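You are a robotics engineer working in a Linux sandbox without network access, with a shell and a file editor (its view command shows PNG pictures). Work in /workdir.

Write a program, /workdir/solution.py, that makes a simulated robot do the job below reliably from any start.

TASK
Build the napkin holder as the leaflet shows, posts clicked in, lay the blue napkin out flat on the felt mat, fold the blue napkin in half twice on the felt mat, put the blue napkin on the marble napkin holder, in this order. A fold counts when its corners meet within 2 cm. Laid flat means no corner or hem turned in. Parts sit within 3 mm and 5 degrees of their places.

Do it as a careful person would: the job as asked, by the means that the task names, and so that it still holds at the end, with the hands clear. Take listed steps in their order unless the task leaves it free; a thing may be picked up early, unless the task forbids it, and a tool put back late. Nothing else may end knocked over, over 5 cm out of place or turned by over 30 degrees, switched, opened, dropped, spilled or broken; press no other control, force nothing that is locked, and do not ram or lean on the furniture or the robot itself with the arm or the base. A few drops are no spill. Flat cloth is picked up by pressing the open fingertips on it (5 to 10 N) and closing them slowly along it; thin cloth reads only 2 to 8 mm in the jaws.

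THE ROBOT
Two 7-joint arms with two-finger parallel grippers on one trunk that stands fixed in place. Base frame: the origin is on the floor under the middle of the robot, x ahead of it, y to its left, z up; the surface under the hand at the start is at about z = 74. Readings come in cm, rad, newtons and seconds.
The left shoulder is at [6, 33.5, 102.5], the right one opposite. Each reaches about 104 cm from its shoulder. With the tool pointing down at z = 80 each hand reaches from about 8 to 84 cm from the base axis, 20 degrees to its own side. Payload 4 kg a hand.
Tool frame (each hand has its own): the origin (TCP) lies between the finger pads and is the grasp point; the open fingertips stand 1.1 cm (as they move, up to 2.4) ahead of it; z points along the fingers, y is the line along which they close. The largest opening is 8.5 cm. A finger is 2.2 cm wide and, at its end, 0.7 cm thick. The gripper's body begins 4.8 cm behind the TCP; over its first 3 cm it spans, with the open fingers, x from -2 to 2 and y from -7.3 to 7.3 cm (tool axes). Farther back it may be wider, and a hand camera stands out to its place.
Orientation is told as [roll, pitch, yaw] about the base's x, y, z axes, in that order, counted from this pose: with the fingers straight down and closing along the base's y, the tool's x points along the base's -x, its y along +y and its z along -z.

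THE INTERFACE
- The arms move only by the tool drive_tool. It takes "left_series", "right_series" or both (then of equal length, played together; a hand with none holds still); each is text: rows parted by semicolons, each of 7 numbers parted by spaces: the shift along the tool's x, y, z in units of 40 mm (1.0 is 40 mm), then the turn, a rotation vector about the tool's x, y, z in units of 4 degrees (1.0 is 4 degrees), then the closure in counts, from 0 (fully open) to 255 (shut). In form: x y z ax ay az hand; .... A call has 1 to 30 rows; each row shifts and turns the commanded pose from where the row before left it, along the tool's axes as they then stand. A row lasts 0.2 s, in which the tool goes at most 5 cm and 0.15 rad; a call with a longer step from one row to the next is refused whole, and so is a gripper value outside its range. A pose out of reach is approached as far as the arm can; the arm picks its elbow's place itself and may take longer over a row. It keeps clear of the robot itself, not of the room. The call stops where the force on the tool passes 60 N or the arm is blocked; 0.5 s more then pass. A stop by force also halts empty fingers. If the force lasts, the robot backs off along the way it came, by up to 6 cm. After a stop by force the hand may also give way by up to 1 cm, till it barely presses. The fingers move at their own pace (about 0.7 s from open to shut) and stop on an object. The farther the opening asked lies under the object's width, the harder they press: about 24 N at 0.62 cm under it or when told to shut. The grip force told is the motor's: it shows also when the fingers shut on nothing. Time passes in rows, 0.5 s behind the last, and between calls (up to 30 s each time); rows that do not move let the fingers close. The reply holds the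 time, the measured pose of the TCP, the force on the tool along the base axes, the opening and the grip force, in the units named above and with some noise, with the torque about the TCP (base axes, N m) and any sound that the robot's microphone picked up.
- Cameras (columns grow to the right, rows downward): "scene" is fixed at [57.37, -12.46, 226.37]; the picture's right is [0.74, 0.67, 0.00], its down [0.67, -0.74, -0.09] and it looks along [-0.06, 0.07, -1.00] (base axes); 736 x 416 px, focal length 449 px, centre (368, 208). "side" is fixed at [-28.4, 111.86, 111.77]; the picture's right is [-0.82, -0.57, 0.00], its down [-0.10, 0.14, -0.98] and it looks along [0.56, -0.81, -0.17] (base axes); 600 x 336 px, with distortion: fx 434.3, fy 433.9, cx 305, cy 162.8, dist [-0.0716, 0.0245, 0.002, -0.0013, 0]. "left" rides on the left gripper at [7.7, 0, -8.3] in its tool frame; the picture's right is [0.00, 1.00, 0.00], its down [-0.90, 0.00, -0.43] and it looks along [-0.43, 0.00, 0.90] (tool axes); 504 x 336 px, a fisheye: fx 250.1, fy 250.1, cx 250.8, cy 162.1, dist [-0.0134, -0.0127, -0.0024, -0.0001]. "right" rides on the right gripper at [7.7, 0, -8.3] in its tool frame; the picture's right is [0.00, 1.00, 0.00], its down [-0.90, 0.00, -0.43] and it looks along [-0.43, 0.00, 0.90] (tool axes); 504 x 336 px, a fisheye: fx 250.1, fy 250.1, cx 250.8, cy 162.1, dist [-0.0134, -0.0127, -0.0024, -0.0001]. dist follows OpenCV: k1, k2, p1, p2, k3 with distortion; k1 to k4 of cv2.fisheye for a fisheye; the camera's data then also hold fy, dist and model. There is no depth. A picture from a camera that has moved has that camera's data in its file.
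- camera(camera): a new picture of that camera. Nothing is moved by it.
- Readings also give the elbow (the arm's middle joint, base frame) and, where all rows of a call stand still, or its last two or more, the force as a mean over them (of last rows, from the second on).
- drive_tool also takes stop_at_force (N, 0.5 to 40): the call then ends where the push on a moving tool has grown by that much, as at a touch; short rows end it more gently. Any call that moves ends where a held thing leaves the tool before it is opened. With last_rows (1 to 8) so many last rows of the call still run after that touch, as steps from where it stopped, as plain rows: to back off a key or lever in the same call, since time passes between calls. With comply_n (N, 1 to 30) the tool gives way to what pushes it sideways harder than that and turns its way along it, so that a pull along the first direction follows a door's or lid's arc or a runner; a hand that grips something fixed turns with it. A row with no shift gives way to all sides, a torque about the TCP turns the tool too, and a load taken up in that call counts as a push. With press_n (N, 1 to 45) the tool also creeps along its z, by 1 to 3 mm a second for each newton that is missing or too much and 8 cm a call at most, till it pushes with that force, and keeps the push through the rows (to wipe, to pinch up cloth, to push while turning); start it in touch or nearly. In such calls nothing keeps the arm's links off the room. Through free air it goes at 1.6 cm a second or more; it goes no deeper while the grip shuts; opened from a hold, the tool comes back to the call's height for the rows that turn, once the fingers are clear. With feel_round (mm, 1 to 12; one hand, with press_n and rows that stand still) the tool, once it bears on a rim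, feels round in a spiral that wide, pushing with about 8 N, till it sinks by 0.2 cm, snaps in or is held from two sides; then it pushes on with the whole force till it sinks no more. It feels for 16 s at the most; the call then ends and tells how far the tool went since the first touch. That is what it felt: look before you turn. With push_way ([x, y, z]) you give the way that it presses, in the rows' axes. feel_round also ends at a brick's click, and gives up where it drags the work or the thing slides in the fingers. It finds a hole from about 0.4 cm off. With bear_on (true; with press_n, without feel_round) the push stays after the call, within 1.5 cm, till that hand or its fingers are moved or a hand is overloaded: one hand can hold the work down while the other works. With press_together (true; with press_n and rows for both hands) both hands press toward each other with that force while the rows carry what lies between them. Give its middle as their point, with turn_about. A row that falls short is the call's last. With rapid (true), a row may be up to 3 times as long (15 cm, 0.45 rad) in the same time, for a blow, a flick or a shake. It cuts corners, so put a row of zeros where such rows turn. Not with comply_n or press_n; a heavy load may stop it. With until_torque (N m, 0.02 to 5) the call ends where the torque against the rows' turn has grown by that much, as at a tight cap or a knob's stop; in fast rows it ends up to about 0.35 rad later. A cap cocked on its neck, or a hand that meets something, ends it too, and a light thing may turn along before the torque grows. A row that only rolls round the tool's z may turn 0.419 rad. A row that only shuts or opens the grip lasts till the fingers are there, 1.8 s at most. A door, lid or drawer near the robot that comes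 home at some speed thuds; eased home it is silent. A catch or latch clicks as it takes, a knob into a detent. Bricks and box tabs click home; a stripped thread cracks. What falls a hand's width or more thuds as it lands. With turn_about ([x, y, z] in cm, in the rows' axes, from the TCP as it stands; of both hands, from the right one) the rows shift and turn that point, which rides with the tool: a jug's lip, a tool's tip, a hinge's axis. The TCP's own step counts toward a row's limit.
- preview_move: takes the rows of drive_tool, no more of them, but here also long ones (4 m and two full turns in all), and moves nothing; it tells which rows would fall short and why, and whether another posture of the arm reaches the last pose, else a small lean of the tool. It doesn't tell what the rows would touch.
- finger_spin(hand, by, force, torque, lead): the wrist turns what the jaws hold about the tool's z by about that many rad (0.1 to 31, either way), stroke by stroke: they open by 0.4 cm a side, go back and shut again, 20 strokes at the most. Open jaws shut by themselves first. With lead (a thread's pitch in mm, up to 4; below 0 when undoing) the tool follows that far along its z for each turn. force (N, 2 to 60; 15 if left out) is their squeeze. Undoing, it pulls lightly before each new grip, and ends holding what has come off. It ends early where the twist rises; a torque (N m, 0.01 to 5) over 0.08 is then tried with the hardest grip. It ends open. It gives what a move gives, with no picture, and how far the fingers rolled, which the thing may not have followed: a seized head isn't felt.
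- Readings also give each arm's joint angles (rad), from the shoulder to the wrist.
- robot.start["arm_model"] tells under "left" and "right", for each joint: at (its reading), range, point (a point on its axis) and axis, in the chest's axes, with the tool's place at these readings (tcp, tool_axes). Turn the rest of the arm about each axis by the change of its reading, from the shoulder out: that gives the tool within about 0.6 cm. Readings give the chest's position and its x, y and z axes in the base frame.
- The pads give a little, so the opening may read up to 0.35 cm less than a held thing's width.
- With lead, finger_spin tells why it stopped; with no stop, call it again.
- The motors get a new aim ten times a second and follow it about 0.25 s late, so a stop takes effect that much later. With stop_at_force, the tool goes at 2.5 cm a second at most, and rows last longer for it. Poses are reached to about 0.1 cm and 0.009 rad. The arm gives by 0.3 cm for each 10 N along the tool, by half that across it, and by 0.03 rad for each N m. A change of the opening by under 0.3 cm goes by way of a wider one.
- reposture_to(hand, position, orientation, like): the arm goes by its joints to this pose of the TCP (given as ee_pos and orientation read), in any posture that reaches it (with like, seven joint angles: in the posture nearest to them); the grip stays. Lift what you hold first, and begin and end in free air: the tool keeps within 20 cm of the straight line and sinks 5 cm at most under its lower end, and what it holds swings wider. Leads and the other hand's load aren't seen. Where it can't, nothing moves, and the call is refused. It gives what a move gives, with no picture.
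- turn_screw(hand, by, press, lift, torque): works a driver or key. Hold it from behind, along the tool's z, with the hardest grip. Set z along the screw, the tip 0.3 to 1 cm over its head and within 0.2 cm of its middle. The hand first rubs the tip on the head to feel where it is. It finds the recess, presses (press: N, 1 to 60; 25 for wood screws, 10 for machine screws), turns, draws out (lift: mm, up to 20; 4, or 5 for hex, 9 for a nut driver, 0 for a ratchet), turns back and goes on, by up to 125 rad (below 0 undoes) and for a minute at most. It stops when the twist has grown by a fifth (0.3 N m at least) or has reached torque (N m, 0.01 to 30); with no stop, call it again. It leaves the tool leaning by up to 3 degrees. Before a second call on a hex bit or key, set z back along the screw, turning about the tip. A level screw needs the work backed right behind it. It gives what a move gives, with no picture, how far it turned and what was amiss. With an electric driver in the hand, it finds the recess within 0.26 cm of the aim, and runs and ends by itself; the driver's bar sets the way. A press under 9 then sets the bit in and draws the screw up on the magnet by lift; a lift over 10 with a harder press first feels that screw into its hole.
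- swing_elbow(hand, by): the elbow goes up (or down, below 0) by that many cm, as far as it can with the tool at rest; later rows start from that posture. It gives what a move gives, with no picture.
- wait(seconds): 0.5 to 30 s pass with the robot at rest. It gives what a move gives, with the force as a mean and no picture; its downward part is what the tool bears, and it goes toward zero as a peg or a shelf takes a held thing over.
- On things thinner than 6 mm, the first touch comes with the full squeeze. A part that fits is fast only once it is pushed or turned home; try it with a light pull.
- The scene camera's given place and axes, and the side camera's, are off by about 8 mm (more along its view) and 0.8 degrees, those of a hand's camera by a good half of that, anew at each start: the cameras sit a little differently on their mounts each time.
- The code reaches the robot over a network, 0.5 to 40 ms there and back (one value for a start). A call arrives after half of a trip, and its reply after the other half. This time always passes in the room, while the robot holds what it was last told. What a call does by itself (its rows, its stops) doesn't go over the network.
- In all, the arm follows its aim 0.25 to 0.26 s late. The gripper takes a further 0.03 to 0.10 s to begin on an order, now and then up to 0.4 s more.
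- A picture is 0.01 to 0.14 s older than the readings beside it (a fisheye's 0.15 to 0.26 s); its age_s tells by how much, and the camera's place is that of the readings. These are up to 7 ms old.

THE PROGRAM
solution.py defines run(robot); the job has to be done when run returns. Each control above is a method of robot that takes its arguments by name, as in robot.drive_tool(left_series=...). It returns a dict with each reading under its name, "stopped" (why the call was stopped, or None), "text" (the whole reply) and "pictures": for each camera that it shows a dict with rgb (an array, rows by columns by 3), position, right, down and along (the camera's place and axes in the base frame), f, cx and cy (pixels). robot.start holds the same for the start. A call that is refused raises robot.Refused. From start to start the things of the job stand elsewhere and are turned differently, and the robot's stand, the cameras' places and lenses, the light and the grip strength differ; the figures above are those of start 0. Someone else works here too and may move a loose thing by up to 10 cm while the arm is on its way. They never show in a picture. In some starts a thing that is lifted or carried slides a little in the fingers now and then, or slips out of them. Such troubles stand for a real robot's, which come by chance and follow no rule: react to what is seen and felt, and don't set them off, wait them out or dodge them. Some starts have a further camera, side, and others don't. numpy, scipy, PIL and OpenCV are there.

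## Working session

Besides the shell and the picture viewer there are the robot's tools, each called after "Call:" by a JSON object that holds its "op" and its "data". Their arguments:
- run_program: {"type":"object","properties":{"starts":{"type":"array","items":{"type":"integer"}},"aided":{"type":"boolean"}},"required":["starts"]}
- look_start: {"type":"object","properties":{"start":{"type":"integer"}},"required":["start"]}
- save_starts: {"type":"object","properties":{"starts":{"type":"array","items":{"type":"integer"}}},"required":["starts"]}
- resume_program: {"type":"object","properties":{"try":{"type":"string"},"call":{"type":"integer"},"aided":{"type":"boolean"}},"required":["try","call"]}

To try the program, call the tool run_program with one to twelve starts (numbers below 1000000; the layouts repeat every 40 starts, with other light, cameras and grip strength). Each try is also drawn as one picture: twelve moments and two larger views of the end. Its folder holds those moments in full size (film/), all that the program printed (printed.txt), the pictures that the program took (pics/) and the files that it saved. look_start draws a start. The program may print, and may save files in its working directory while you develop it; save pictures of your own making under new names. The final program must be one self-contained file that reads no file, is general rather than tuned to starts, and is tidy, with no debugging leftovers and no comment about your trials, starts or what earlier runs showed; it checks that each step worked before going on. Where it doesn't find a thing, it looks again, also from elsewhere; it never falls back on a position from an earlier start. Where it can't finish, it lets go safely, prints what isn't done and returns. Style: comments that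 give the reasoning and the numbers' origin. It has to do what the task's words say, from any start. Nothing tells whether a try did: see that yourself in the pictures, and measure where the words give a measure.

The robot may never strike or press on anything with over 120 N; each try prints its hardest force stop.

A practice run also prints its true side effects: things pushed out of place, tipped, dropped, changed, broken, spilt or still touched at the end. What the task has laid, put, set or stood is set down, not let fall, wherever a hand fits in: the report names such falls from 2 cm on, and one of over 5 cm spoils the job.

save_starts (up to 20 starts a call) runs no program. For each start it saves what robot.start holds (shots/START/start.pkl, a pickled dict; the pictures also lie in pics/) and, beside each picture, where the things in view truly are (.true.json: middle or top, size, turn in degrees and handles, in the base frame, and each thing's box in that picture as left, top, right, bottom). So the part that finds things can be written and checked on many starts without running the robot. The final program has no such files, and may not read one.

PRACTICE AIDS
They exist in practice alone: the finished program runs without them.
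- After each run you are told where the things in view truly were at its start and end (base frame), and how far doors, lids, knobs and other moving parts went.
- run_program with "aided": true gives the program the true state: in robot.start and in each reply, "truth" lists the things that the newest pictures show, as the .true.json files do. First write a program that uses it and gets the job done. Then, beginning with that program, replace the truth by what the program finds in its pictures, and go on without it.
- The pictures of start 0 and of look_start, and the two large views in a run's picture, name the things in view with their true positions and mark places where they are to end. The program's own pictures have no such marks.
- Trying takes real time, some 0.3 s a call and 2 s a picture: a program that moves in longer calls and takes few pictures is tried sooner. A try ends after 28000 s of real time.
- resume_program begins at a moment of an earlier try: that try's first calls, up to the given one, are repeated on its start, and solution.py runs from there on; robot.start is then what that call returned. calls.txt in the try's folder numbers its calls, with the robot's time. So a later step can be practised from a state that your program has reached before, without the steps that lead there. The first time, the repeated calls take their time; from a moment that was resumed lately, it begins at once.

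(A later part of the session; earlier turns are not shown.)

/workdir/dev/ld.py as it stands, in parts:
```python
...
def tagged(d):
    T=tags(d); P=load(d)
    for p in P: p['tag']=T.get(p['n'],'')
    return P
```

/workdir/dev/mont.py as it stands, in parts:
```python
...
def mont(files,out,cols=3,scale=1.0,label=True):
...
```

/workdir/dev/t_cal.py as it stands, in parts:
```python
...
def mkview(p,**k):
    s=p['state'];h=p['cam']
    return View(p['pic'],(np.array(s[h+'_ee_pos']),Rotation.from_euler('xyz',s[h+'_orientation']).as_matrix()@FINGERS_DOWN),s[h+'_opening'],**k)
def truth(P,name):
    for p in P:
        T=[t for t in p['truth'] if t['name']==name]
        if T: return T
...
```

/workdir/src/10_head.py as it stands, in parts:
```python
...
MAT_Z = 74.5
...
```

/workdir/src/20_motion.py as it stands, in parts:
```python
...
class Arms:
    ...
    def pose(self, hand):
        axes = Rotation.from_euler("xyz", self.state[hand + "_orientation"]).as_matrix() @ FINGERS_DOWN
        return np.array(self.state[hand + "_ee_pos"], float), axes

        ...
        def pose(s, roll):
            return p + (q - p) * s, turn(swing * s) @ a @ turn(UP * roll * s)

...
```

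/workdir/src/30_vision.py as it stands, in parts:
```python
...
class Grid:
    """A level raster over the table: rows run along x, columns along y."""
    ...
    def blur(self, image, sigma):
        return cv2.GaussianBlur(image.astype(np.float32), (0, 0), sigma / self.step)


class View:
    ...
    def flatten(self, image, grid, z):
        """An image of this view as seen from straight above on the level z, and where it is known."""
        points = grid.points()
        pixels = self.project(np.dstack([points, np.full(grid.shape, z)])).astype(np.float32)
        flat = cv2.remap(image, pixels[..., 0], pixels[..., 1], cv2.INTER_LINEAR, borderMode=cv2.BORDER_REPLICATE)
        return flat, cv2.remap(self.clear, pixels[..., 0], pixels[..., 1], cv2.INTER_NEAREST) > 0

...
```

View /workdir/tmp/a.png

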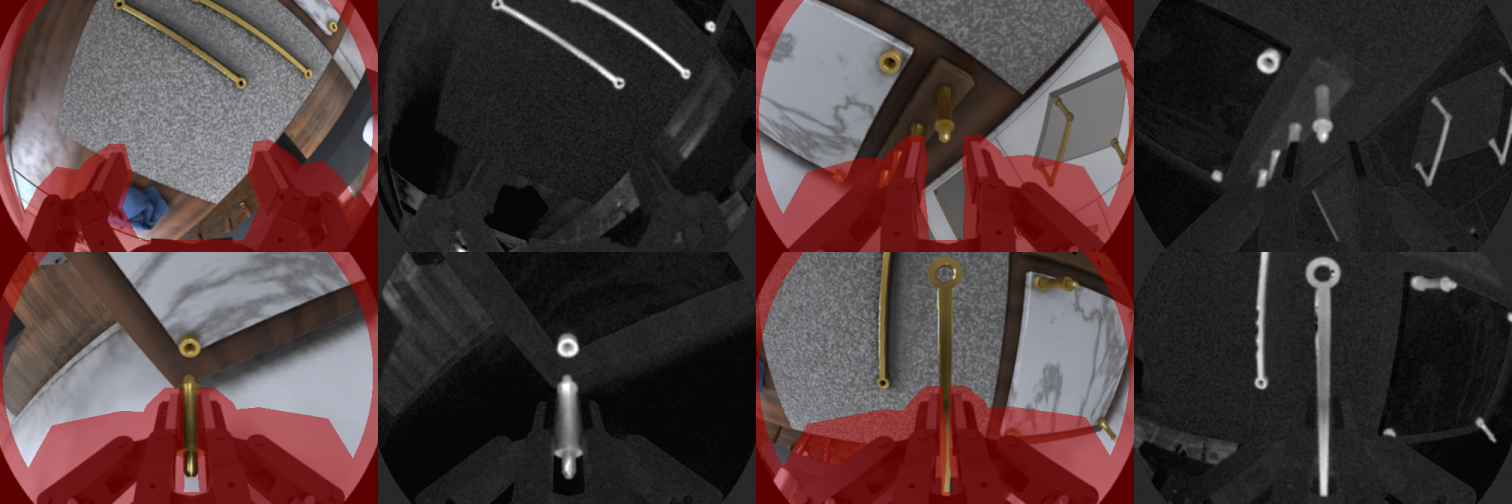

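```bash
cd /workdir; ls; ls src dev runs | head -80; cat src/10_head.py src/20_motion.py
```

```text
__pycache__
dev
pics
runs
shots
solution.py
src
start0
tmp
dev:
base0.py
e1.py
e2.py
ld.py
mont.py
spy.py
t_cal.py

runs:
003_start0
004_start0
005_start0
005_start17
005_start3
005_start9
006_start0
006_start17
007_start0
007_start1
007_start11
007_start13
007_start17
007_start19
007_start20
007_start23
007_start3
007_start5
007_start6
007_start7

src:
10_head.py
20_motion.py
30_vision.py
"""Build the napkin holder, lay the napkin flat, fold it twice and put it on the holder.

Lengths are in cm and angles in rad, in the robot's base frame, unless a name says otherwise.
"""
import math

import cv2
import numpy as np
from scipy import ndimage
from scipy.optimize import least_squares
from scipy.spatial.transform import Rotation

HANDS = ("left", "right")
UP = np.array([0.0, 0.0, 1.0])
DEG = math.pi / 180

TABLE_Z = 74.0
MAT_Z = 74.5


class Failed(Exception):
    """A step cannot be finished."""


def unit(v):
    v = np.asarray(v, float)
    return v / max(np.linalg.norm(v), 1e-9)


def norm(v):
    return float(np.linalg.norm(v))


def wrap(angle, period=2 * math.pi):
    return (angle + period / 2) % period - period / 2


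def heading(v):
    return math.atan2(v[1], v[0])


def way(angle):
    return np.array([math.cos(angle), math.sin(angle)])


def left_of(v):
    return np.array([-v[1], v[0]])


def at(xy, z):
    return np.array([xy[0], xy[1], z], float)


def turn(vector):
    return Rotation.from_rotvec(vector).as_matrix()


def turn_between(a, b):
    """The rotation vector, in base axes, that takes orientation a to b."""
    return Rotation.from_matrix(b @ a.T).as_rotvec()


# ---------------------------------------------------------------------------------------------
# Motion
# ---------------------------------------------------------------------------------------------

FINGERS_DOWN = np.diag([-1.0, 1.0, -1.0])
SHOULDER = {"left": np.array([6.0, 33.5, 102.5]), "right": np.array([6.0, -33.5, 102.5])}
UPPER_ARM, FOREARM, HAND_LENGTH = 42.1, 31.5, 31.0  # from the joint points of arm_model
ROW_SHIFT, ROW_TURN = 4.8, 0.145  # a little under what a row may do
GIVE = np.array([0.015, 0.015, 0.03])  # cm for each N along the tool's axes


def tool(side, lean=0.0, toward=None):
    """Tool axes with the fingers down and the camera on the side that has the heading `side`.

    The fingers then lean by `lean` toward the heading `toward`. By default that is the camera's
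    side, which keeps the closing line level.
    """
    axes = turn(UP * (side - math.pi)) @ FINGERS_DOWN
    return turn(-at(left_of(way(side if toward is None else toward)), 0) * lean) @ axes


def arm_shape(hand, position, axes):
    """Shoulder-to-wrist distance, wrist bend and wrist twist of the arm with its elbow up.

    The twist is 0 with the camera opposite the elbow; the last joint ends at +-175 degrees of it.
    """
    line = position - HAND_LENGTH * axes[:, 2] - SHOULDER[hand]
    stretch = norm(line)
    along = line / stretch
    span = min(stretch, UPPER_ARM + FOREARM - 0.1)
    foot = (UPPER_ARM ** 2 - FOREARM ** 2 + span ** 2) / (2 * span)
    elbow = along * foot + unit(UP - along * along[2]) * math.sqrt(max(UPPER_ARM ** 2 - foot ** 2, 0))
    forearm = axes.T @ unit(along * span - elbow)
    return stretch, math.acos(np.clip(forearm[2], -1, 1)), math.atan2(forearm[1], forearm[0])


def strain(hand, position, axes):
    """How far a pose lies outside the range in which the arm moves freely; 0 inside it."""
    stretch, bend, twist = arm_shape(hand, position, axes)
    return (max(0, stretch - 70.0) + max(0, 29.0 - stretch)
            + max(0, bend - 106 * DEG) * 20 + max(0, 20 * DEG - bend) * 20
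            + max(0, abs(twist) - 155 * DEG) * 20)


def outward(hand, position):
    return heading(np.asarray(position[:2]) - SHOULDER[hand][:2])


def grip_for(opening):
    """Closure counts for an opening in cm (measured with empty fingers)."""
    return int(round(np.interp(opening, [0.0, 0.4, 1.8, 4.52, 8.5], [255, 240, 200, 120, 0])))


class Arms:
    """Drives the hands to poses given in the base frame."""

    def __init__(self, robot):
        self.robot = robot
        self.state = robot.start
        self.aim = {hand: self.pose(hand) for hand in HANDS}
        self.grip = {hand: grip_for(self.opening(hand)) if self.opening(hand) > 1.6 else 255 for hand in HANDS}

    def pose(self, hand):
        axes = Rotation.from_euler("xyz", self.state[hand + "_orientation"]).as_matrix() @ FINGERS_DOWN
        return np.array(self.state[hand + "_ee_pos"], float), axes

    def position(self, hand):
        return self.pose(hand)[0]

    def opening(self, hand):
        return self.state[hand + "_opening"]

    def force(self, hand):
        return np.array(self.state[hand + "_ft_force"], float)

    def play(self, paths, **options):
        """Run rows through the poses {hand: [(position, axes, grip), ...]}; True if not stopped."""
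        series = {}
        for hand, path in paths.items():
            position, axes = self.aim[hand]
            series[hand] = []
            for new_position, new_axes, grip in path:
                shift = axes.T @ (new_position - position) / 4.0
                spin = axes.T @ turn_between(axes, new_axes) / (4 * DEG)
                series[hand].append(" ".join("%.4f" % v for v in (*shift, *spin)) + " %d" % grip)
                position, axes = new_position, new_axes
        count = len(next(iter(series.values())))
        for first in range(0, count, 30):
            last = min(first + 30, count)
            self.state = self.robot.drive_tool(
                **{hand + "_series": ";".join(rows[first:last]) for hand, rows in series.items()}, **options)
            for hand, path in paths.items():
                self.aim[hand], self.grip[hand] = path[last - 1][:2], path[last - 1][2]
            # The robot keeps its commanded pose from call to call, but moves it at a stop, while it
            # presses and where a row falls short. The measured pose and the arm's give then tell it.
            moved = self.state["stopped"] or "press_n" in options or "out of reach" in self.state["text"]
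            for hand in paths:
                position, axes = self.pose(hand)
                force = axes.T @ self.force(hand)
                if norm(force) > 3:
                    position = position - axes @ (force * GIVE)
                off = norm(position - self.aim[hand][0]) > 0.3 or norm(turn_between(axes, self.aim[hand][1])) > 0.02
                if moved or (off and norm(force) < 4):
                    self.aim[hand] = (position, axes)
            if self.state["stopped"]:
                return False
        return True

    def line(self, hand, start, goal):
        """A pose as a function of 0..1 on a straight way, and its length, swing and roll.

        The hand rolls the way round that keeps the last joint off its ends.
        """
        (p, a), (q, b) = start, goal
        cross = np.cross(a[:, 2], b[:, 2])
        swing = unit(cross) * math.atan2(norm(cross), a[:, 2] @ b[:, 2])
        rest = (turn(swing) @ a).T @ b
        roll = math.atan2(rest[1, 0], rest[0, 0])

        def pose(s, roll):
            return p + (q - p) * s, turn(swing * s) @ a @ turn(UP * roll * s)

        def wound(roll):
            twist = np.unwrap([arm_shape(hand, *pose(s, roll))[2] for s in np.linspace(0, 1, 17)])
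            if start is self.aim[hand]:
                joint = self.state[hand + "_joint angles"][6] * (1 if hand == "right" else -1)
                twist += 2 * math.pi * round((joint - twist[0]) / (2 * math.pi))
            return max(abs(twist[-1]), 175 * DEG) + 0.01 * abs(roll)

        if abs(roll) > 0.1:
            roll = min(roll, roll - math.copysign(2 * math.pi, roll), key=wound)
        return (lambda s: pose(s, roll)), norm(q - p), norm(swing), abs(roll)

    def move(self, goals, speed=20.0, rest=0, **options):
        """Move straight to {hand: (position, axes[, grip])}; a list of such goals is a way through them.

        None keeps a value. The speed is in cm/s; `rest` rows that stand still are added.
        """
        goals = goals if isinstance(goals, list) else [goals]
        paths = {hand: [] for hand in goals[0]}
        poses = {hand: self.aim[hand] for hand in paths}
        grips = {hand: self.grip[hand] for hand in paths}
        for goal in goals:
            lines, count = {}, 1
            for hand, (position, axes, *grip) in goal.items():
                end = (poses[hand][0] if position is None else np.array(position, float),
                       poses[hand][1] if axes is None else axes)
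                lines[hand], length, swing, roll = self.line(hand, poses[hand], end)
                rows = max(length / min(speed * 0.2, ROW_SHIFT), math.hypot(swing, roll) / ROW_TURN)
                count = max(count, math.ceil(rows - 1e-6))
                poses[hand], grips[hand] = end, grip[0] if grip else grips[hand]
            for hand, pose in lines.items():
                paths[hand] += [(*pose(k / count), grips[hand]) for k in range(1, count + 1)]
        return self.play({hand: path + path[-1:] * rest for hand, path in paths.items()}, **options)

    def go(self, hand, position=None, axes=None, grip=None, **options):
        return self.move({hand: (position, axes) if grip is None else (position, axes, grip)}, **options)

    def shift(self, hand, by, **options):
        return self.go(hand, self.aim[hand][0] + by, **options)

    def settle(self, hand, position, axes, speed=10.0):
        """Go to a pose and take out most of the 1 mm and half degree that the joints' play leaves."""
        if not self.go(hand, position, axes, speed=speed):
            return False
        for _ in range(3):
            now, now_axes = self.pose(hand)
            error, twist = position - now, turn_between(now_axes, axes)
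            if norm(error[:2]) < 0.07 and abs(error[2]) < 0.15 and norm(twist) < 0.005:
                break
            aim, aim_axes = self.aim[hand]
            self.go(hand, aim + 0.6 * error, turn(0.6 * twist) @ aim_axes)
        return True

    def tool_pose(self, hand, angles):
        """Forward kinematics from the arm model in the start readings."""
        model = self.robot.start["arm_model"][hand]
        position, axes = np.array(model["tcp"], float), np.array(model["tool_axes"], float).T
        for k in reversed(range(7)):
            swing, point = turn(unit(model["axis"][k]) * (angles[k] - model["at"][k])), np.array(model["point"][k])
            position, axes = point + swing @ (position - point), swing @ axes
        return position + self.state["chest position"], axes

    def straighten(self, hand, swivel):
        """Set the arm's third joint, which swings the elbow, while the tool stays where it is.

        Rows leave that joint nearly as it is, so the posture then holds for the moves that follow.
        """
        angles = np.array(self.state[hand + "_joint angles"], float)
        if abs(angles[2] - swivel) < 0.15:
            return
        position, axes = self.pose(hand)

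        def miss(q, third):
            p, a = self.tool_pose(hand, q)
            return np.r_[p - position, 30 * turn_between(a, axes), 30 * (q[2] - third)]

        for third in np.linspace(angles[2], swivel, 5)[1:]:
            angles = least_squares(miss, angles, args=(third,)).x
        try:
            self.state = self.robot.reposture_to(
                hand=hand, position=self.state[hand + "_ee_pos"], orientation=self.state[hand + "_orientation"],
                like=[float(wrap(q)) for q in angles])
        except self.robot.Refused:
            self.state = self.robot.swing_elbow(hand=hand, by=20)
        self.aim[hand] = self.pose(hand)

    def heard(self, sound):
        return any(line.startswith("heard") and sound in line for line in self.state["text"].split("\n"))

    def wait(self, seconds):
        self.state = self.robot.wait(seconds=seconds)
```

```bash
cd /workdir; cat src/30_vision.py dev/spy.py dev/ld.py dev/t_cal.py dev/mont.py
```

```text
# ---------------------------------------------------------------------------------------------
# Cameras
# ---------------------------------------------------------------------------------------------

CAMERA_IN_TOOL = np.array([7.7, 0.0, -8.3])


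def tip_ahead(opening):
    """How far the fingertips stand ahead of the TCP (felt by touching the table)."""
    return float(np.interp(opening, [0.0, 3.0, 4.5, 6.5, 8.5], [2.45, 2.45, 2.25, 1.8, 1.1]))


class Grid:
    """A level raster over the table: rows run along x, columns along y."""

    def __init__(self, middle, half, step):
        half = np.broadcast_to(half, 2)
        self.low, self.step = np.asarray(middle[:2], float) - half, step
        self.shape = tuple(int(2 * h / step) + 1 for h in half)

    def points(self):
        return self.place(np.indices(self.shape).transpose(1, 2, 0))

    def place(self, cell):
        return self.low + np.asarray(cell) * self.step

    def cell(self, xy):
        return (np.asarray(xy)[..., :2] - self.low) / self.step

    def sample(self, image, xy):
        cell = self.cell(xy)
        return ndimage.map_coordinates(image.astype(np.float32), [cell[..., 0], cell[..., 1]], order=1)

    def blur(self, image, sigma):
        return cv2.GaussianBlur(image.astype(np.float32), (0, 0), sigma / self.step)


class View:
    """One picture of a hand camera, with the geometry that belongs to it."""

    def __init__(self, picture, pose, opening, mount=np.zeros(6), balance=np.ones(3)):
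        self.picture, self.pose, self.opening = picture, pose, opening
        self.rgb = picture["rgb"].astype(np.float32) * np.float32(balance)
        self.focal = np.array([picture["f"], picture.get("fy", picture["f"])])
        self.centre = np.array([picture["cx"], picture["cy"]])
        self.dist = np.array(picture["dist"], float)
        self.remount(mount)
        self.clear = self._clear_pixels()

    def remount(self, mount):
        """Apply the camera's error on its mount: a shift and a turn in the camera's own axes."""
        axes = np.array([self.picture[k] for k in ("right", "down", "along")], float).T
        self.origin = np.array(self.picture["position"], float) + axes @ mount[:3]
        self.axes = axes @ turn(mount[3:])

    def _spread(self, angle):
        k, square = self.dist, angle * angle
        return 1 + square * (k[0] + square * (k[1] + square * (k[2] + square * k[3])))

    def project(self, points):
        local = (np.asarray(points, float) - self.origin) @ self.axes
        side = np.maximum(np.hypot(local[..., 0], local[..., 1]), 1e-9)
        angle = np.minimum(np.arctan2(side, local[..., 2]), 1.5)
        return local[..., :2] * (angle * self._spread(angle) / side)[..., None] * self.focal + self.centre

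    def ray(self, pixels):
        flat = (np.asarray(pixels, float) - self.centre) / self.focal
        radius = np.maximum(np.linalg.norm(flat, axis=-1), 1e-9)
        angle = radius
        for _ in range(6):
            angle = radius / self._spread(angle)
        return np.concatenate([flat * (np.sin(angle) / radius)[..., None], np.cos(angle)[..., None]], -1) @ self.axes.T

    def on_plane(self, pixels, z):
        ray = self.ray(pixels)
        return (self.origin + ray * ((z - self.origin[2]) / ray[..., 2])[..., None])[..., :2]

    def _clear_pixels(self):
        """The pixels inside the lens's circle that the hand's own fingers leave free."""
        clear = np.zeros(self.rgb.shape[:2], np.uint8)
        cv2.circle(clear, tuple(int(c) for c in self.centre), int(0.99 * self.focal[0]), 1, -1)
        gap, tip = self.opening / 2, tip_ahead(self.opening)
        pad = [(1.3, gap - 0.15, tip + 0.2), (1.3, gap + 1.0, tip + 0.2), (1.3, gap + 1.9, tip - 1.8),
               (1.3, gap - 0.15, tip - 4.0), (1.3, gap + 2.1, tip - 4.0)]
        links = [(1.9, gap - 0.3, tip - 3.4), (1.9, gap + 3.0, tip - 3.2), (2.0, 7.4, tip - 5.0),
                 (2.0, 7.4, -8.5), (2.0, 0.6, -8.5)]
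        for part in (pad, links):
            for side in (-1, 1):
                corners = np.array([(x * front, y * side, z) for x, y, z in part for front in (-1, 1)])
                pixels = self.project(self.pose[0] + corners @ self.pose[1].T)
                cv2.fillConvexPoly(clear, cv2.convexHull(np.round(pixels).astype(np.int32)), 0)
        clear[-16:] = 0  # the gripper's body
        return clear

    def flatten(self, image, grid, z):
        """An image of this view as seen from straight above on the level z, and where it is known."""
        points = grid.points()
        pixels = self.project(np.dstack([points, np.full(grid.shape, z)])).astype(np.float32)
        flat = cv2.remap(image, pixels[..., 0], pixels[..., 1], cv2.INTER_LINEAR, borderMode=cv2.BORDER_REPLICATE)
        return flat, cv2.remap(self.clear, pixels[..., 0], pixels[..., 1], cv2.INTER_NEAREST) > 0

    def brass(self):
        """Yellowness: about 1 on lit brass, 0 on grey things and on the red-brown wood."""
        red, green, blue = self.rgb.transpose(2, 0, 1)
        return np.clip((1.5 * green - blue - 0.5 * red) / 45, -0.2, 1.3)

    def blue(self):
        """Blueness: over 0.5 on the napkin, in its shadows too."""
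        red, green, blue = cv2.GaussianBlur(self.rgb, (0, 0), 0.5).transpose(2, 0, 1)
        return np.clip((blue - 0.7 * red - 0.3 * green - 2) / (0.16 * (red + green + blue) + 10), -1, 2)


def peak(score):
    """The highest place of a score map, between its cells, and its value."""
    cell = np.array(np.unravel_index(np.argmax(score), score.shape))
    place = cell.astype(float)
    for axis in (0, 1):
        if 0 < cell[axis] < score.shape[axis] - 1:
            step = np.eye(2, dtype=int)[axis]
            before, here, after = score[tuple(cell - step)], score[tuple(cell)], score[tuple(cell + step)]
            place[axis] += 0.5 * (after - before) / max(2 * here - before - after, 1e-9)
    return place, float(score[tuple(cell)])


def calibrate(views, middle):
    """The camera's error on its mount, from views of the felt with the hand turned and raised.

    The felt's speckle lies on a known level, so a patch must land on the same spot in all views.
    Returns the mount error and the median misfit that is left.
    """
    grid, mount, patch = Grid(middle, 19.0, 0.1), np.zeros(6), 16
    misfit = math.inf
    for search in (18, 4):
        flats = []
        for view in views:
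            view.remount(mount)
            grey, known = view.flatten(view.rgb.mean(2), grid, MAT_Z)
            other = view.flatten(np.maximum(view.brass(), view.blue()), grid, MAT_Z)[0] > 0.35
            speckle = grid.blur(grey, 0.08) - grid.blur(grey, 0.4)
            flats.append((speckle, ndimage.minimum_filter(known & ~other, 2 * patch + 9, mode="constant")))
        pairs, reach = [], patch + search
        for a in range(len(views)):
            for b in range(a):
                places = []
                for i in range(reach, grid.shape[0] - reach, 20):
                    for j in range(reach, grid.shape[1] - reach, 20):
                        if flats[a][1][i, j] and flats[b][1][i, j]:
                            found, score = peak(cv2.matchTemplate(
                                flats[b][0][i - reach:i + reach + 1, j - reach:j + reach + 1],
                                flats[a][0][i - patch:i + patch + 1, j - patch:j + patch + 1], cv2.TM_CCOEFF_NORMED))
                            if score > 0.45:
                                places.append([at(grid.place(c), MAT_Z) for c in ((i, j), found + (i, j) - search)])
                if len(places) > 5:
                    places = np.array(places)
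                    pairs.append((views[a], views[a].project(places[:, 0]), views[b], views[b].project(places[:, 1])))
        if len(pairs) < 3:
            return np.zeros(6), math.inf

        def gaps(trial):
            for view in views:
                view.remount(trial)
            apart = [one.on_plane(p, MAT_Z) - two.on_plane(q, MAT_Z) for one, p, two, q in pairs]
            return np.r_[np.concatenate(apart).ravel(), trial / np.repeat([0.5, 0.01], 3) * 0.03]

        fit = least_squares(gaps, mount, loss="soft_l1", f_scale=0.04, x_scale=np.repeat([1.0, 0.03], 3))
        mount, misfit = fit.x, float(np.median(np.abs(fit.fun)))
    for view in views:
        view.remount(mount)
    return mount, misfit


def felt_balance(views, middle):
    """Gains that make the felt a neutral grey, so that colours mean the same in any light."""
    grid = Grid(middle, 17.0, 0.5)
    colours = []
    for view in views:
        flat, known = view.flatten(view.picture["rgb"], grid, MAT_Z)
        colours.append(flat[known])
    colour = np.median(np.concatenate(colours), axis=0)
    return colour.mean() / colour


# ---- development only ----
import time, pickle, json
class Spy:
    def __init__(s, robot):
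        s.r=robot; s.start=robot.start; s.Refused=robot.Refused; s.f=open('log.txt','w'); s.n=0; s.pics=[]; s.truth=robot.start.get('truth'); s.t0=time.time(); s.state=robot.start
        global SPY; SPY=s
    def note(s,*a):
        s.f.write('## '+' '.join(str(np.round(x,2).tolist()) if isinstance(x,np.ndarray) else ('%.2f'%x if isinstance(x,float) else str(x)) for x in a)+'\n'); s.f.flush()
    def __getattr__(s, name):
        fn=getattr(s.r,name)
        def call(**kw):
            t=time.time(); s.n+=1
            try: r=fn(**kw)
            except s.Refused as e:
                s.note('REFUSED',name,e); raise
            if 'truth' in r: s.truth=r['truth']
            if name=='camera':
                p=dict(r['pictures'][kw['camera']]); p.pop('rgb')
                s.pics.append(dict(n=s.n,cam=kw['camera'],pic=p,state={k:v for k,v in s.state.items() if k not in('pictures','text','truth','arm_model')},truth=r.get('truth'),rgb=cv2.imencode('.png',r['pictures'][kw['camera']]['rgb'])[1]))
                nap=[t for t in r.get('truth',[]) if t['name']=='blue napkin']
                s.f.write('%d pic#%d %s %s\n'%(s.n,len(s.pics)-1,kw['camera'],(nap[0]['own_corners'],nap[0]['lies_open']) if nap else ''))
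            elif 'clock' in r:
                s.state=r
                hs=[h for h in HANDS if h+'_series' in kw or kw.get('hand')==h] or HANDS
                o={k:v for k,v in kw.items() if 'series' not in k and k not in('hand','position','orientation','like')}
                extra=[l for l in r['text'].split('\n') if not l.startswith(('clock','left_','right_','chest','left joints','right joints'))]
                s.f.write('%d %.1f (%.0f) %s %s'%(s.n,r['clock'],time.time()-s.t0,name[:5],o or ''))
                for h in hs:
                    q=r[h+'_joint angles']
                    s.f.write(' | %s %s %s F%s o%.2f/%.0f e%.0f,%.0f q%.1f,%.1f,%.1f,%.1f'%(h[0].upper(),r[h+'_ee_pos'],np.round(np.degrees(r[h+'_orientation']),1).tolist(),r[h+'_ft_force'],r[h+'_opening'],r[h+'_grasp_force'],r[h+'_elbow'][1],r[h+'_elbow'][2],q[2],q[4],q[5],q[6]))
                s.f.write(' '+' / '.join(extra).replace('the force on the tool changed by as much as was asked','FORCE').split('; the commanded')[0][:170]+'\n')
            s.f.flush()
            return r
        return call
    def things(s,name): return [t for t in s.truth if t['name']==name]
    def done(s):
        pickle.dump(s.pics,open('pics.pkl','wb'))
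def note(*a): SPY.note(*a)
def run(robot):
    s=Spy(robot)
    try: main(s)
    except Exception:
        import traceback; s.note(traceback.format_exc()); print(traceback.format_exc()[-600:])
    finally: s.done()
import pickle,cv2,glob,sys,numpy as np
sys.path.insert(0,'/workdir/dev')
from mont import mont
def load(d):
    P=pickle.load(open(d+'/pics.pkl','rb'))
    for p in P:
        p['rgb']=cv2.imdecode(p['rgb'],1); p['pic']['rgb']=p['rgb']
    return P
def show(d,ns,out='tmp/a.png',cols=3,scale=1,crop=None):
    P=load(d); ims=[]
    for p in P:
        if ns is None or p['n'] in ns:
            im=p['rgb'].copy()
            if crop: im=im[crop[1]:crop[3],crop[0]:crop[2]]
            if im.shape[1]>504: im=cv2.resize(im,(504,int(im.shape[0]*504/im.shape[1])),interpolation=cv2.INTER_AREA)
            im=cv2.resize(im,None,fx=scale,fy=scale,interpolation=cv2.INTER_CUBIC if scale>=1 else cv2.INTER_AREA)
            cv2.putText(im,'%d %s'%(p['n'],p['cam']),(4,14),0,0.5,(255,255,0),1); ims.append(im)
    mont(ims,out,cols)
def tags(d):
    T={}
    for l in open(d+'/log.txt'):
        if l.startswith('## LOOK'):
            w=l.split(); T[int(w[3])]=w[2]
    return T
def tagged(d):
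    T=tags(d); P=load(d)
    for p in P: p['tag']=T.get(p['n'],'')
    return P
import sys; sys.path.insert(0,'/workdir')
from dev.ld import *
for f in ('10_head','20_motion','30_vision'): exec(open(f'/workdir/src/{f}.py').read())
def mkview(p,**k):
    s=p['state'];h=p['cam']
    return View(p['pic'],(np.array(s[h+'_ee_pos']),Rotation.from_euler('xyz',s[h+'_orientation']).as_matrix()@FINGERS_DOWN),s[h+'_opening'],**k)
def truth(P,name):
    for p in P:
        T=[t for t in p['truth'] if t['name']==name]
        if T: return T
if __name__=='__main__':
    import time
    C={}
    for d in sorted(glob.glob('runs/007_*')):
        P=tagged(d); m=truth(P,'felt mat')[0]['top']
        V=[mkview(p) for p in P if p['tag']=='cal']; bal=felt_balance(V,m)
        V=[mkview(p,balance=bal) for p in P if p['tag']=='cal']
        t=time.time(); mount,mis=calibrate(V,m); C[d]=(mount,bal)
        print(d,mount[:3].round(2),np.degrees(mount[3:]).round(2),round(mis,3),bal.round(2),round(time.time()-t,1),V[0].centre,V[0].rgb.mean().round())
    pickle.dump(C,open('tmp/cal.pkl','wb'))
    ims=[]
    for tag in ('cal','post_near','sock_near','rail_lifted'):
        v=mkview([p for p in P if p['tag']==tag][0],mount=mount,balance=bal)
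        im=v.rgb.clip(0,255).astype(np.uint8); im[v.clear==0]=im[v.clear==0]//2+(90,0,0); ims+=[im,np.dstack([(v.brass()*170+40).clip(0,255).astype(np.uint8)]*3)]
    mont(ims,'tmp/a.png',4,0.75)
import sys,glob,numpy as np,cv2
from PIL import Image
def mont(files,out,cols=3,scale=1.0,label=True):
    ims=[]
    for f in files:
        im=np.array(Image.open(f).convert('RGB')) if isinstance(f,str) else f.copy()
        if scale!=1: im=cv2.resize(im,None,fx=scale,fy=scale,interpolation=cv2.INTER_CUBIC if scale>1 else cv2.INTER_AREA)
        if label and isinstance(f,str): cv2.putText(im,f.split('/')[-1][:-4],(4,14),0,0.5,(255,255,0),1)
        ims.append(im)
    H=max(i.shape[0] for i in ims);W=max(i.shape[1] for i in ims)
    rows=-(-len(ims)//cols)
    M=np.zeros((H*rows,W*cols,3),np.uint8)
    for k,im in enumerate(ims):
        M[k//cols*H:k//cols*H+im.shape[0],k%cols*W:k%cols*W+im.shape[1]]=im
    Image.fromarray(M).save(out)
if __name__=='__main__':
    mont(sys.argv[4:],sys.argv[1],int(sys.argv[2]),float(sys.argv[3]))
```

```bash
cd /workdir; cat dev/e2.py
```

```text
def main(robot):
    A=Arms(robot); H='right'
    def look(tag,c=H):
        note('LOOK',tag,robot.n+1); return robot.camera(camera=c)
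    def inhand(name,tag):
        p,R=A.pose(H)
        T=robot.things(name)
        if not T: note('INHAND',tag,'none'); return
        t=min(T,key=lambda t:norm(np.array(t['centre'])-p))
        note('INHAND',tag,np.array(t['centre'])-p,'tilt',t['tilt'],'yaw',t['yaw'],'o',A.opening(H))
    homes={'right':np.array([45,-14,106.]),'left':np.array([45,24,106.])}
    A.move({h:(homes[h],turn(UP*(outward(h,homes[h])-outward(h,A.position(h))))@A.pose(h)[1]) for h in HANDS})
    A.move({h:(homes[h],tool(0,20*DEG)) for h in HANDS})
    A.straighten('right',0.25); A.straighten('left',0.0)
    look('over');look('over','left');look('over','scene')
    hx,hy,_=robot.things('marble napkin holder')[0]['top']; mx,my,_=robot.things('felt mat')[0]['top']
    for side,z,lean in ((-60,96,0),(0,86,20),(70,86,0),(140,92,10)):
        S=tool(side*DEG,lean*DEG); cam=S@[7.7,0,-8.3]; al=S@[-.27,0,.96]
        hit=cam+al*((z+cam[2]-74.5)/-al[2])
        A.go(H,at(np.array([mx,my])-hit[:2],z),S); look('cal')
    A.go(H,[hx,hy-3,100],tool(90*DEG)); look('holder')
    G=tool(125*DEG,-15*DEG)
    A.go(H,[hx+14,hy+2,96],tool(125*DEG,0),grip_for(8.5)); look('posts')
    A.go(H,[hx+17,hy-6,96],tool(90*DEG,0),grip_for(8.5)); look('posts')
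    socks=[(-11.75,-11.75),(-11.75,11.75),(11.75,11.75),(11.75,-11.75)]
    for i,s in enumerate(socks):
        look('x','scene')
        T=robot.things('marble napkin holder')[0]; hx,hy,_=T['top']
        sd=60 if s[0]<0 else 125
        s=np.array(s)+(hx,hy)
        for _ in range(2):
            c=sorted([t['centre'] for t in robot.things('brass post') if t['centre'][2]<78.6 and t['tilt']<10],key=lambda c:-c[1])[0]
            A.go(H,at(c,88),G,grip_for(3.0)); look('post_hover')
        A.settle(H,at(c,85),G); look('post_near')
        A.go(H,at(c,78.8),G,speed=8); look('post_around')
        A.go(H,grip=255,rest=1); look('post_gripped'); inhand('brass post','gripped')
        A.shift(H,UP*10,speed=8); look('post_lifted'); inhand('brass post','lifted')
        S=tool(sd*DEG,-15*DEG)
        A.go(H,at(s,89),S); look('sock_hover'); inhand('brass post','hover')
        A.settle(H,at(s,85),S); look('sock_near'); inhand('brass post','near')
        A.go(H,at(s,79.3),S,speed=3,stop_at_force=6); look('inserted'); inhand('brass post','inserted')
        if i%2: 
            A.shift(H,UP*0.4,speed=0.5,stop_at_force=3,rest=2); note('pulled')
        A.go(H,grip=grip_for(3.0),rest=1); A.shift(H,UP*10); look('post_done')
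        t=min(robot.things('brass post'),key=lambda t:norm(np.array(t['centre'][:2])-s)); note('POST',np.array(t['centre'])-at(s,0),t['tilt'])
    A.go(H,[hx,hy-3,100],tool(90*DEG)); look('holder_posts')
    for side in (-1,1):
        A.go(H,[mx-8,my-8,102],tool(0,20*DEG),0); look('rails'); look('x','scene')
        for _ in range(2):
            r=sorted([t for t in robot.things('brass rail') if t['centre'][2]<76],key=lambda t:t['centre'][1])[0]
            a=wrap(r['yaw']*DEG,math.pi); c=np.array(r['centre'][:2])+way(a)*3.2
            A.go(H,at(c-way(a)*8,90),tool(a),grip_for(3.0)); look('rail_hover')
        A.go(H,at(c-way(a)*17,84),tool(a)); look('rail_back')
        A.go(H,at(c,84),tool(a)); look('rail_front')
        r=sorted([t for t in robot.things('brass rail') if t['centre'][2]<76],key=lambda t:norm(np.array(t['centre'][:2])-c))[0]
        a=wrap(r['yaw']*DEG,math.pi); c=np.array(r['centre'][:2])+way(a)*3.2
        A.settle(H,at(c,79),tool(a))
        A.go(H,at(c,77.15),speed=6); A.go(H,grip=255,rest=1); look('rail_gripped'); inhand('brass rail','gripped')
        A.shift(H,UP*12,speed=10); look('rail_lifted'); inhand('brass rail','lifted')
        g=np.array([hx+3.2,hy+side*11.75])
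        A.go(H,at(g,89),tool(0));look('rail_above'); inhand('brass rail','above'); A.settle(H,at(g,86.4),tool(0)); look('rail_near'); inhand('brass rail','near')
        A.shift(H,-UP*2.6,speed=2,stop_at_force=10); look('rail_on'); inhand('brass rail','on')
        A.go(H,grip=grip_for(3.0),rest=1); A.shift(H,UP*8); look('rail_done')
        t=min(robot.things('brass rail'),key=lambda t:norm(np.array(t['centre'][:2])-g)); note('RAIL',np.array(t['centre'])-[hx,hy+side*11.75,0],t['tilt'],t['yaw'])
    A.go(H,[hx,hy-3,100],tool(90*DEG),0); look('holder_done')
    A.go(H,homes[H],tool(0,20*DEG)); look('over2'); look('over2','left'); look('x','scene')
```

```bash
cd /workdir; cat > dev/t2.py <<'E'
exec(open('/workdir/dev/t_cal.py').read().split("if __name__")[0])
d='runs/007_start0'
P=tagged(d); m=truth(P,'felt mat')[0]['top']
V=[mkview(p) for p in P if p['tag']=='cal']
grid=Grid(m,24,0.1); ims=[]
for v in V:
    g,k=v.flatten(v.rgb.mean(2),grid,MAT_Z)
    s=grid.blur(g,0.08)-grid.blur(g,0.4)
    ims.append(np.dstack([((s*25+128)*k).clip(0,255).astype(np.uint8)]*3))
    print(v.picture['age_s'],v.origin,v.pose[0]+v.pose[1]@CAMERA_IN_TOOL)
for v in V:
    g,k=v.flatten(v.rgb,grid,MAT_Z); ims.append((g*k[...,None]).clip(0,255).astype(np.uint8))
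mont(ims,'tmp/a.png',4,0.9)
E
python3 dev/t2.py
```

```text
0.206 [ 57.05  -5.4  104.13] [ 57.03727649  -5.31288023 104.23      ]
0.213 [51.21  1.98 96.34] [51.20666145  2.07527052 96.46148464]
0.218 [54.77  7.02 94.23] [54.78457128  7.17574366 94.33819274]
0.2 [ 50.84   3.57 101.46] [ 50.80291293   3.71971274 101.57920089]
```

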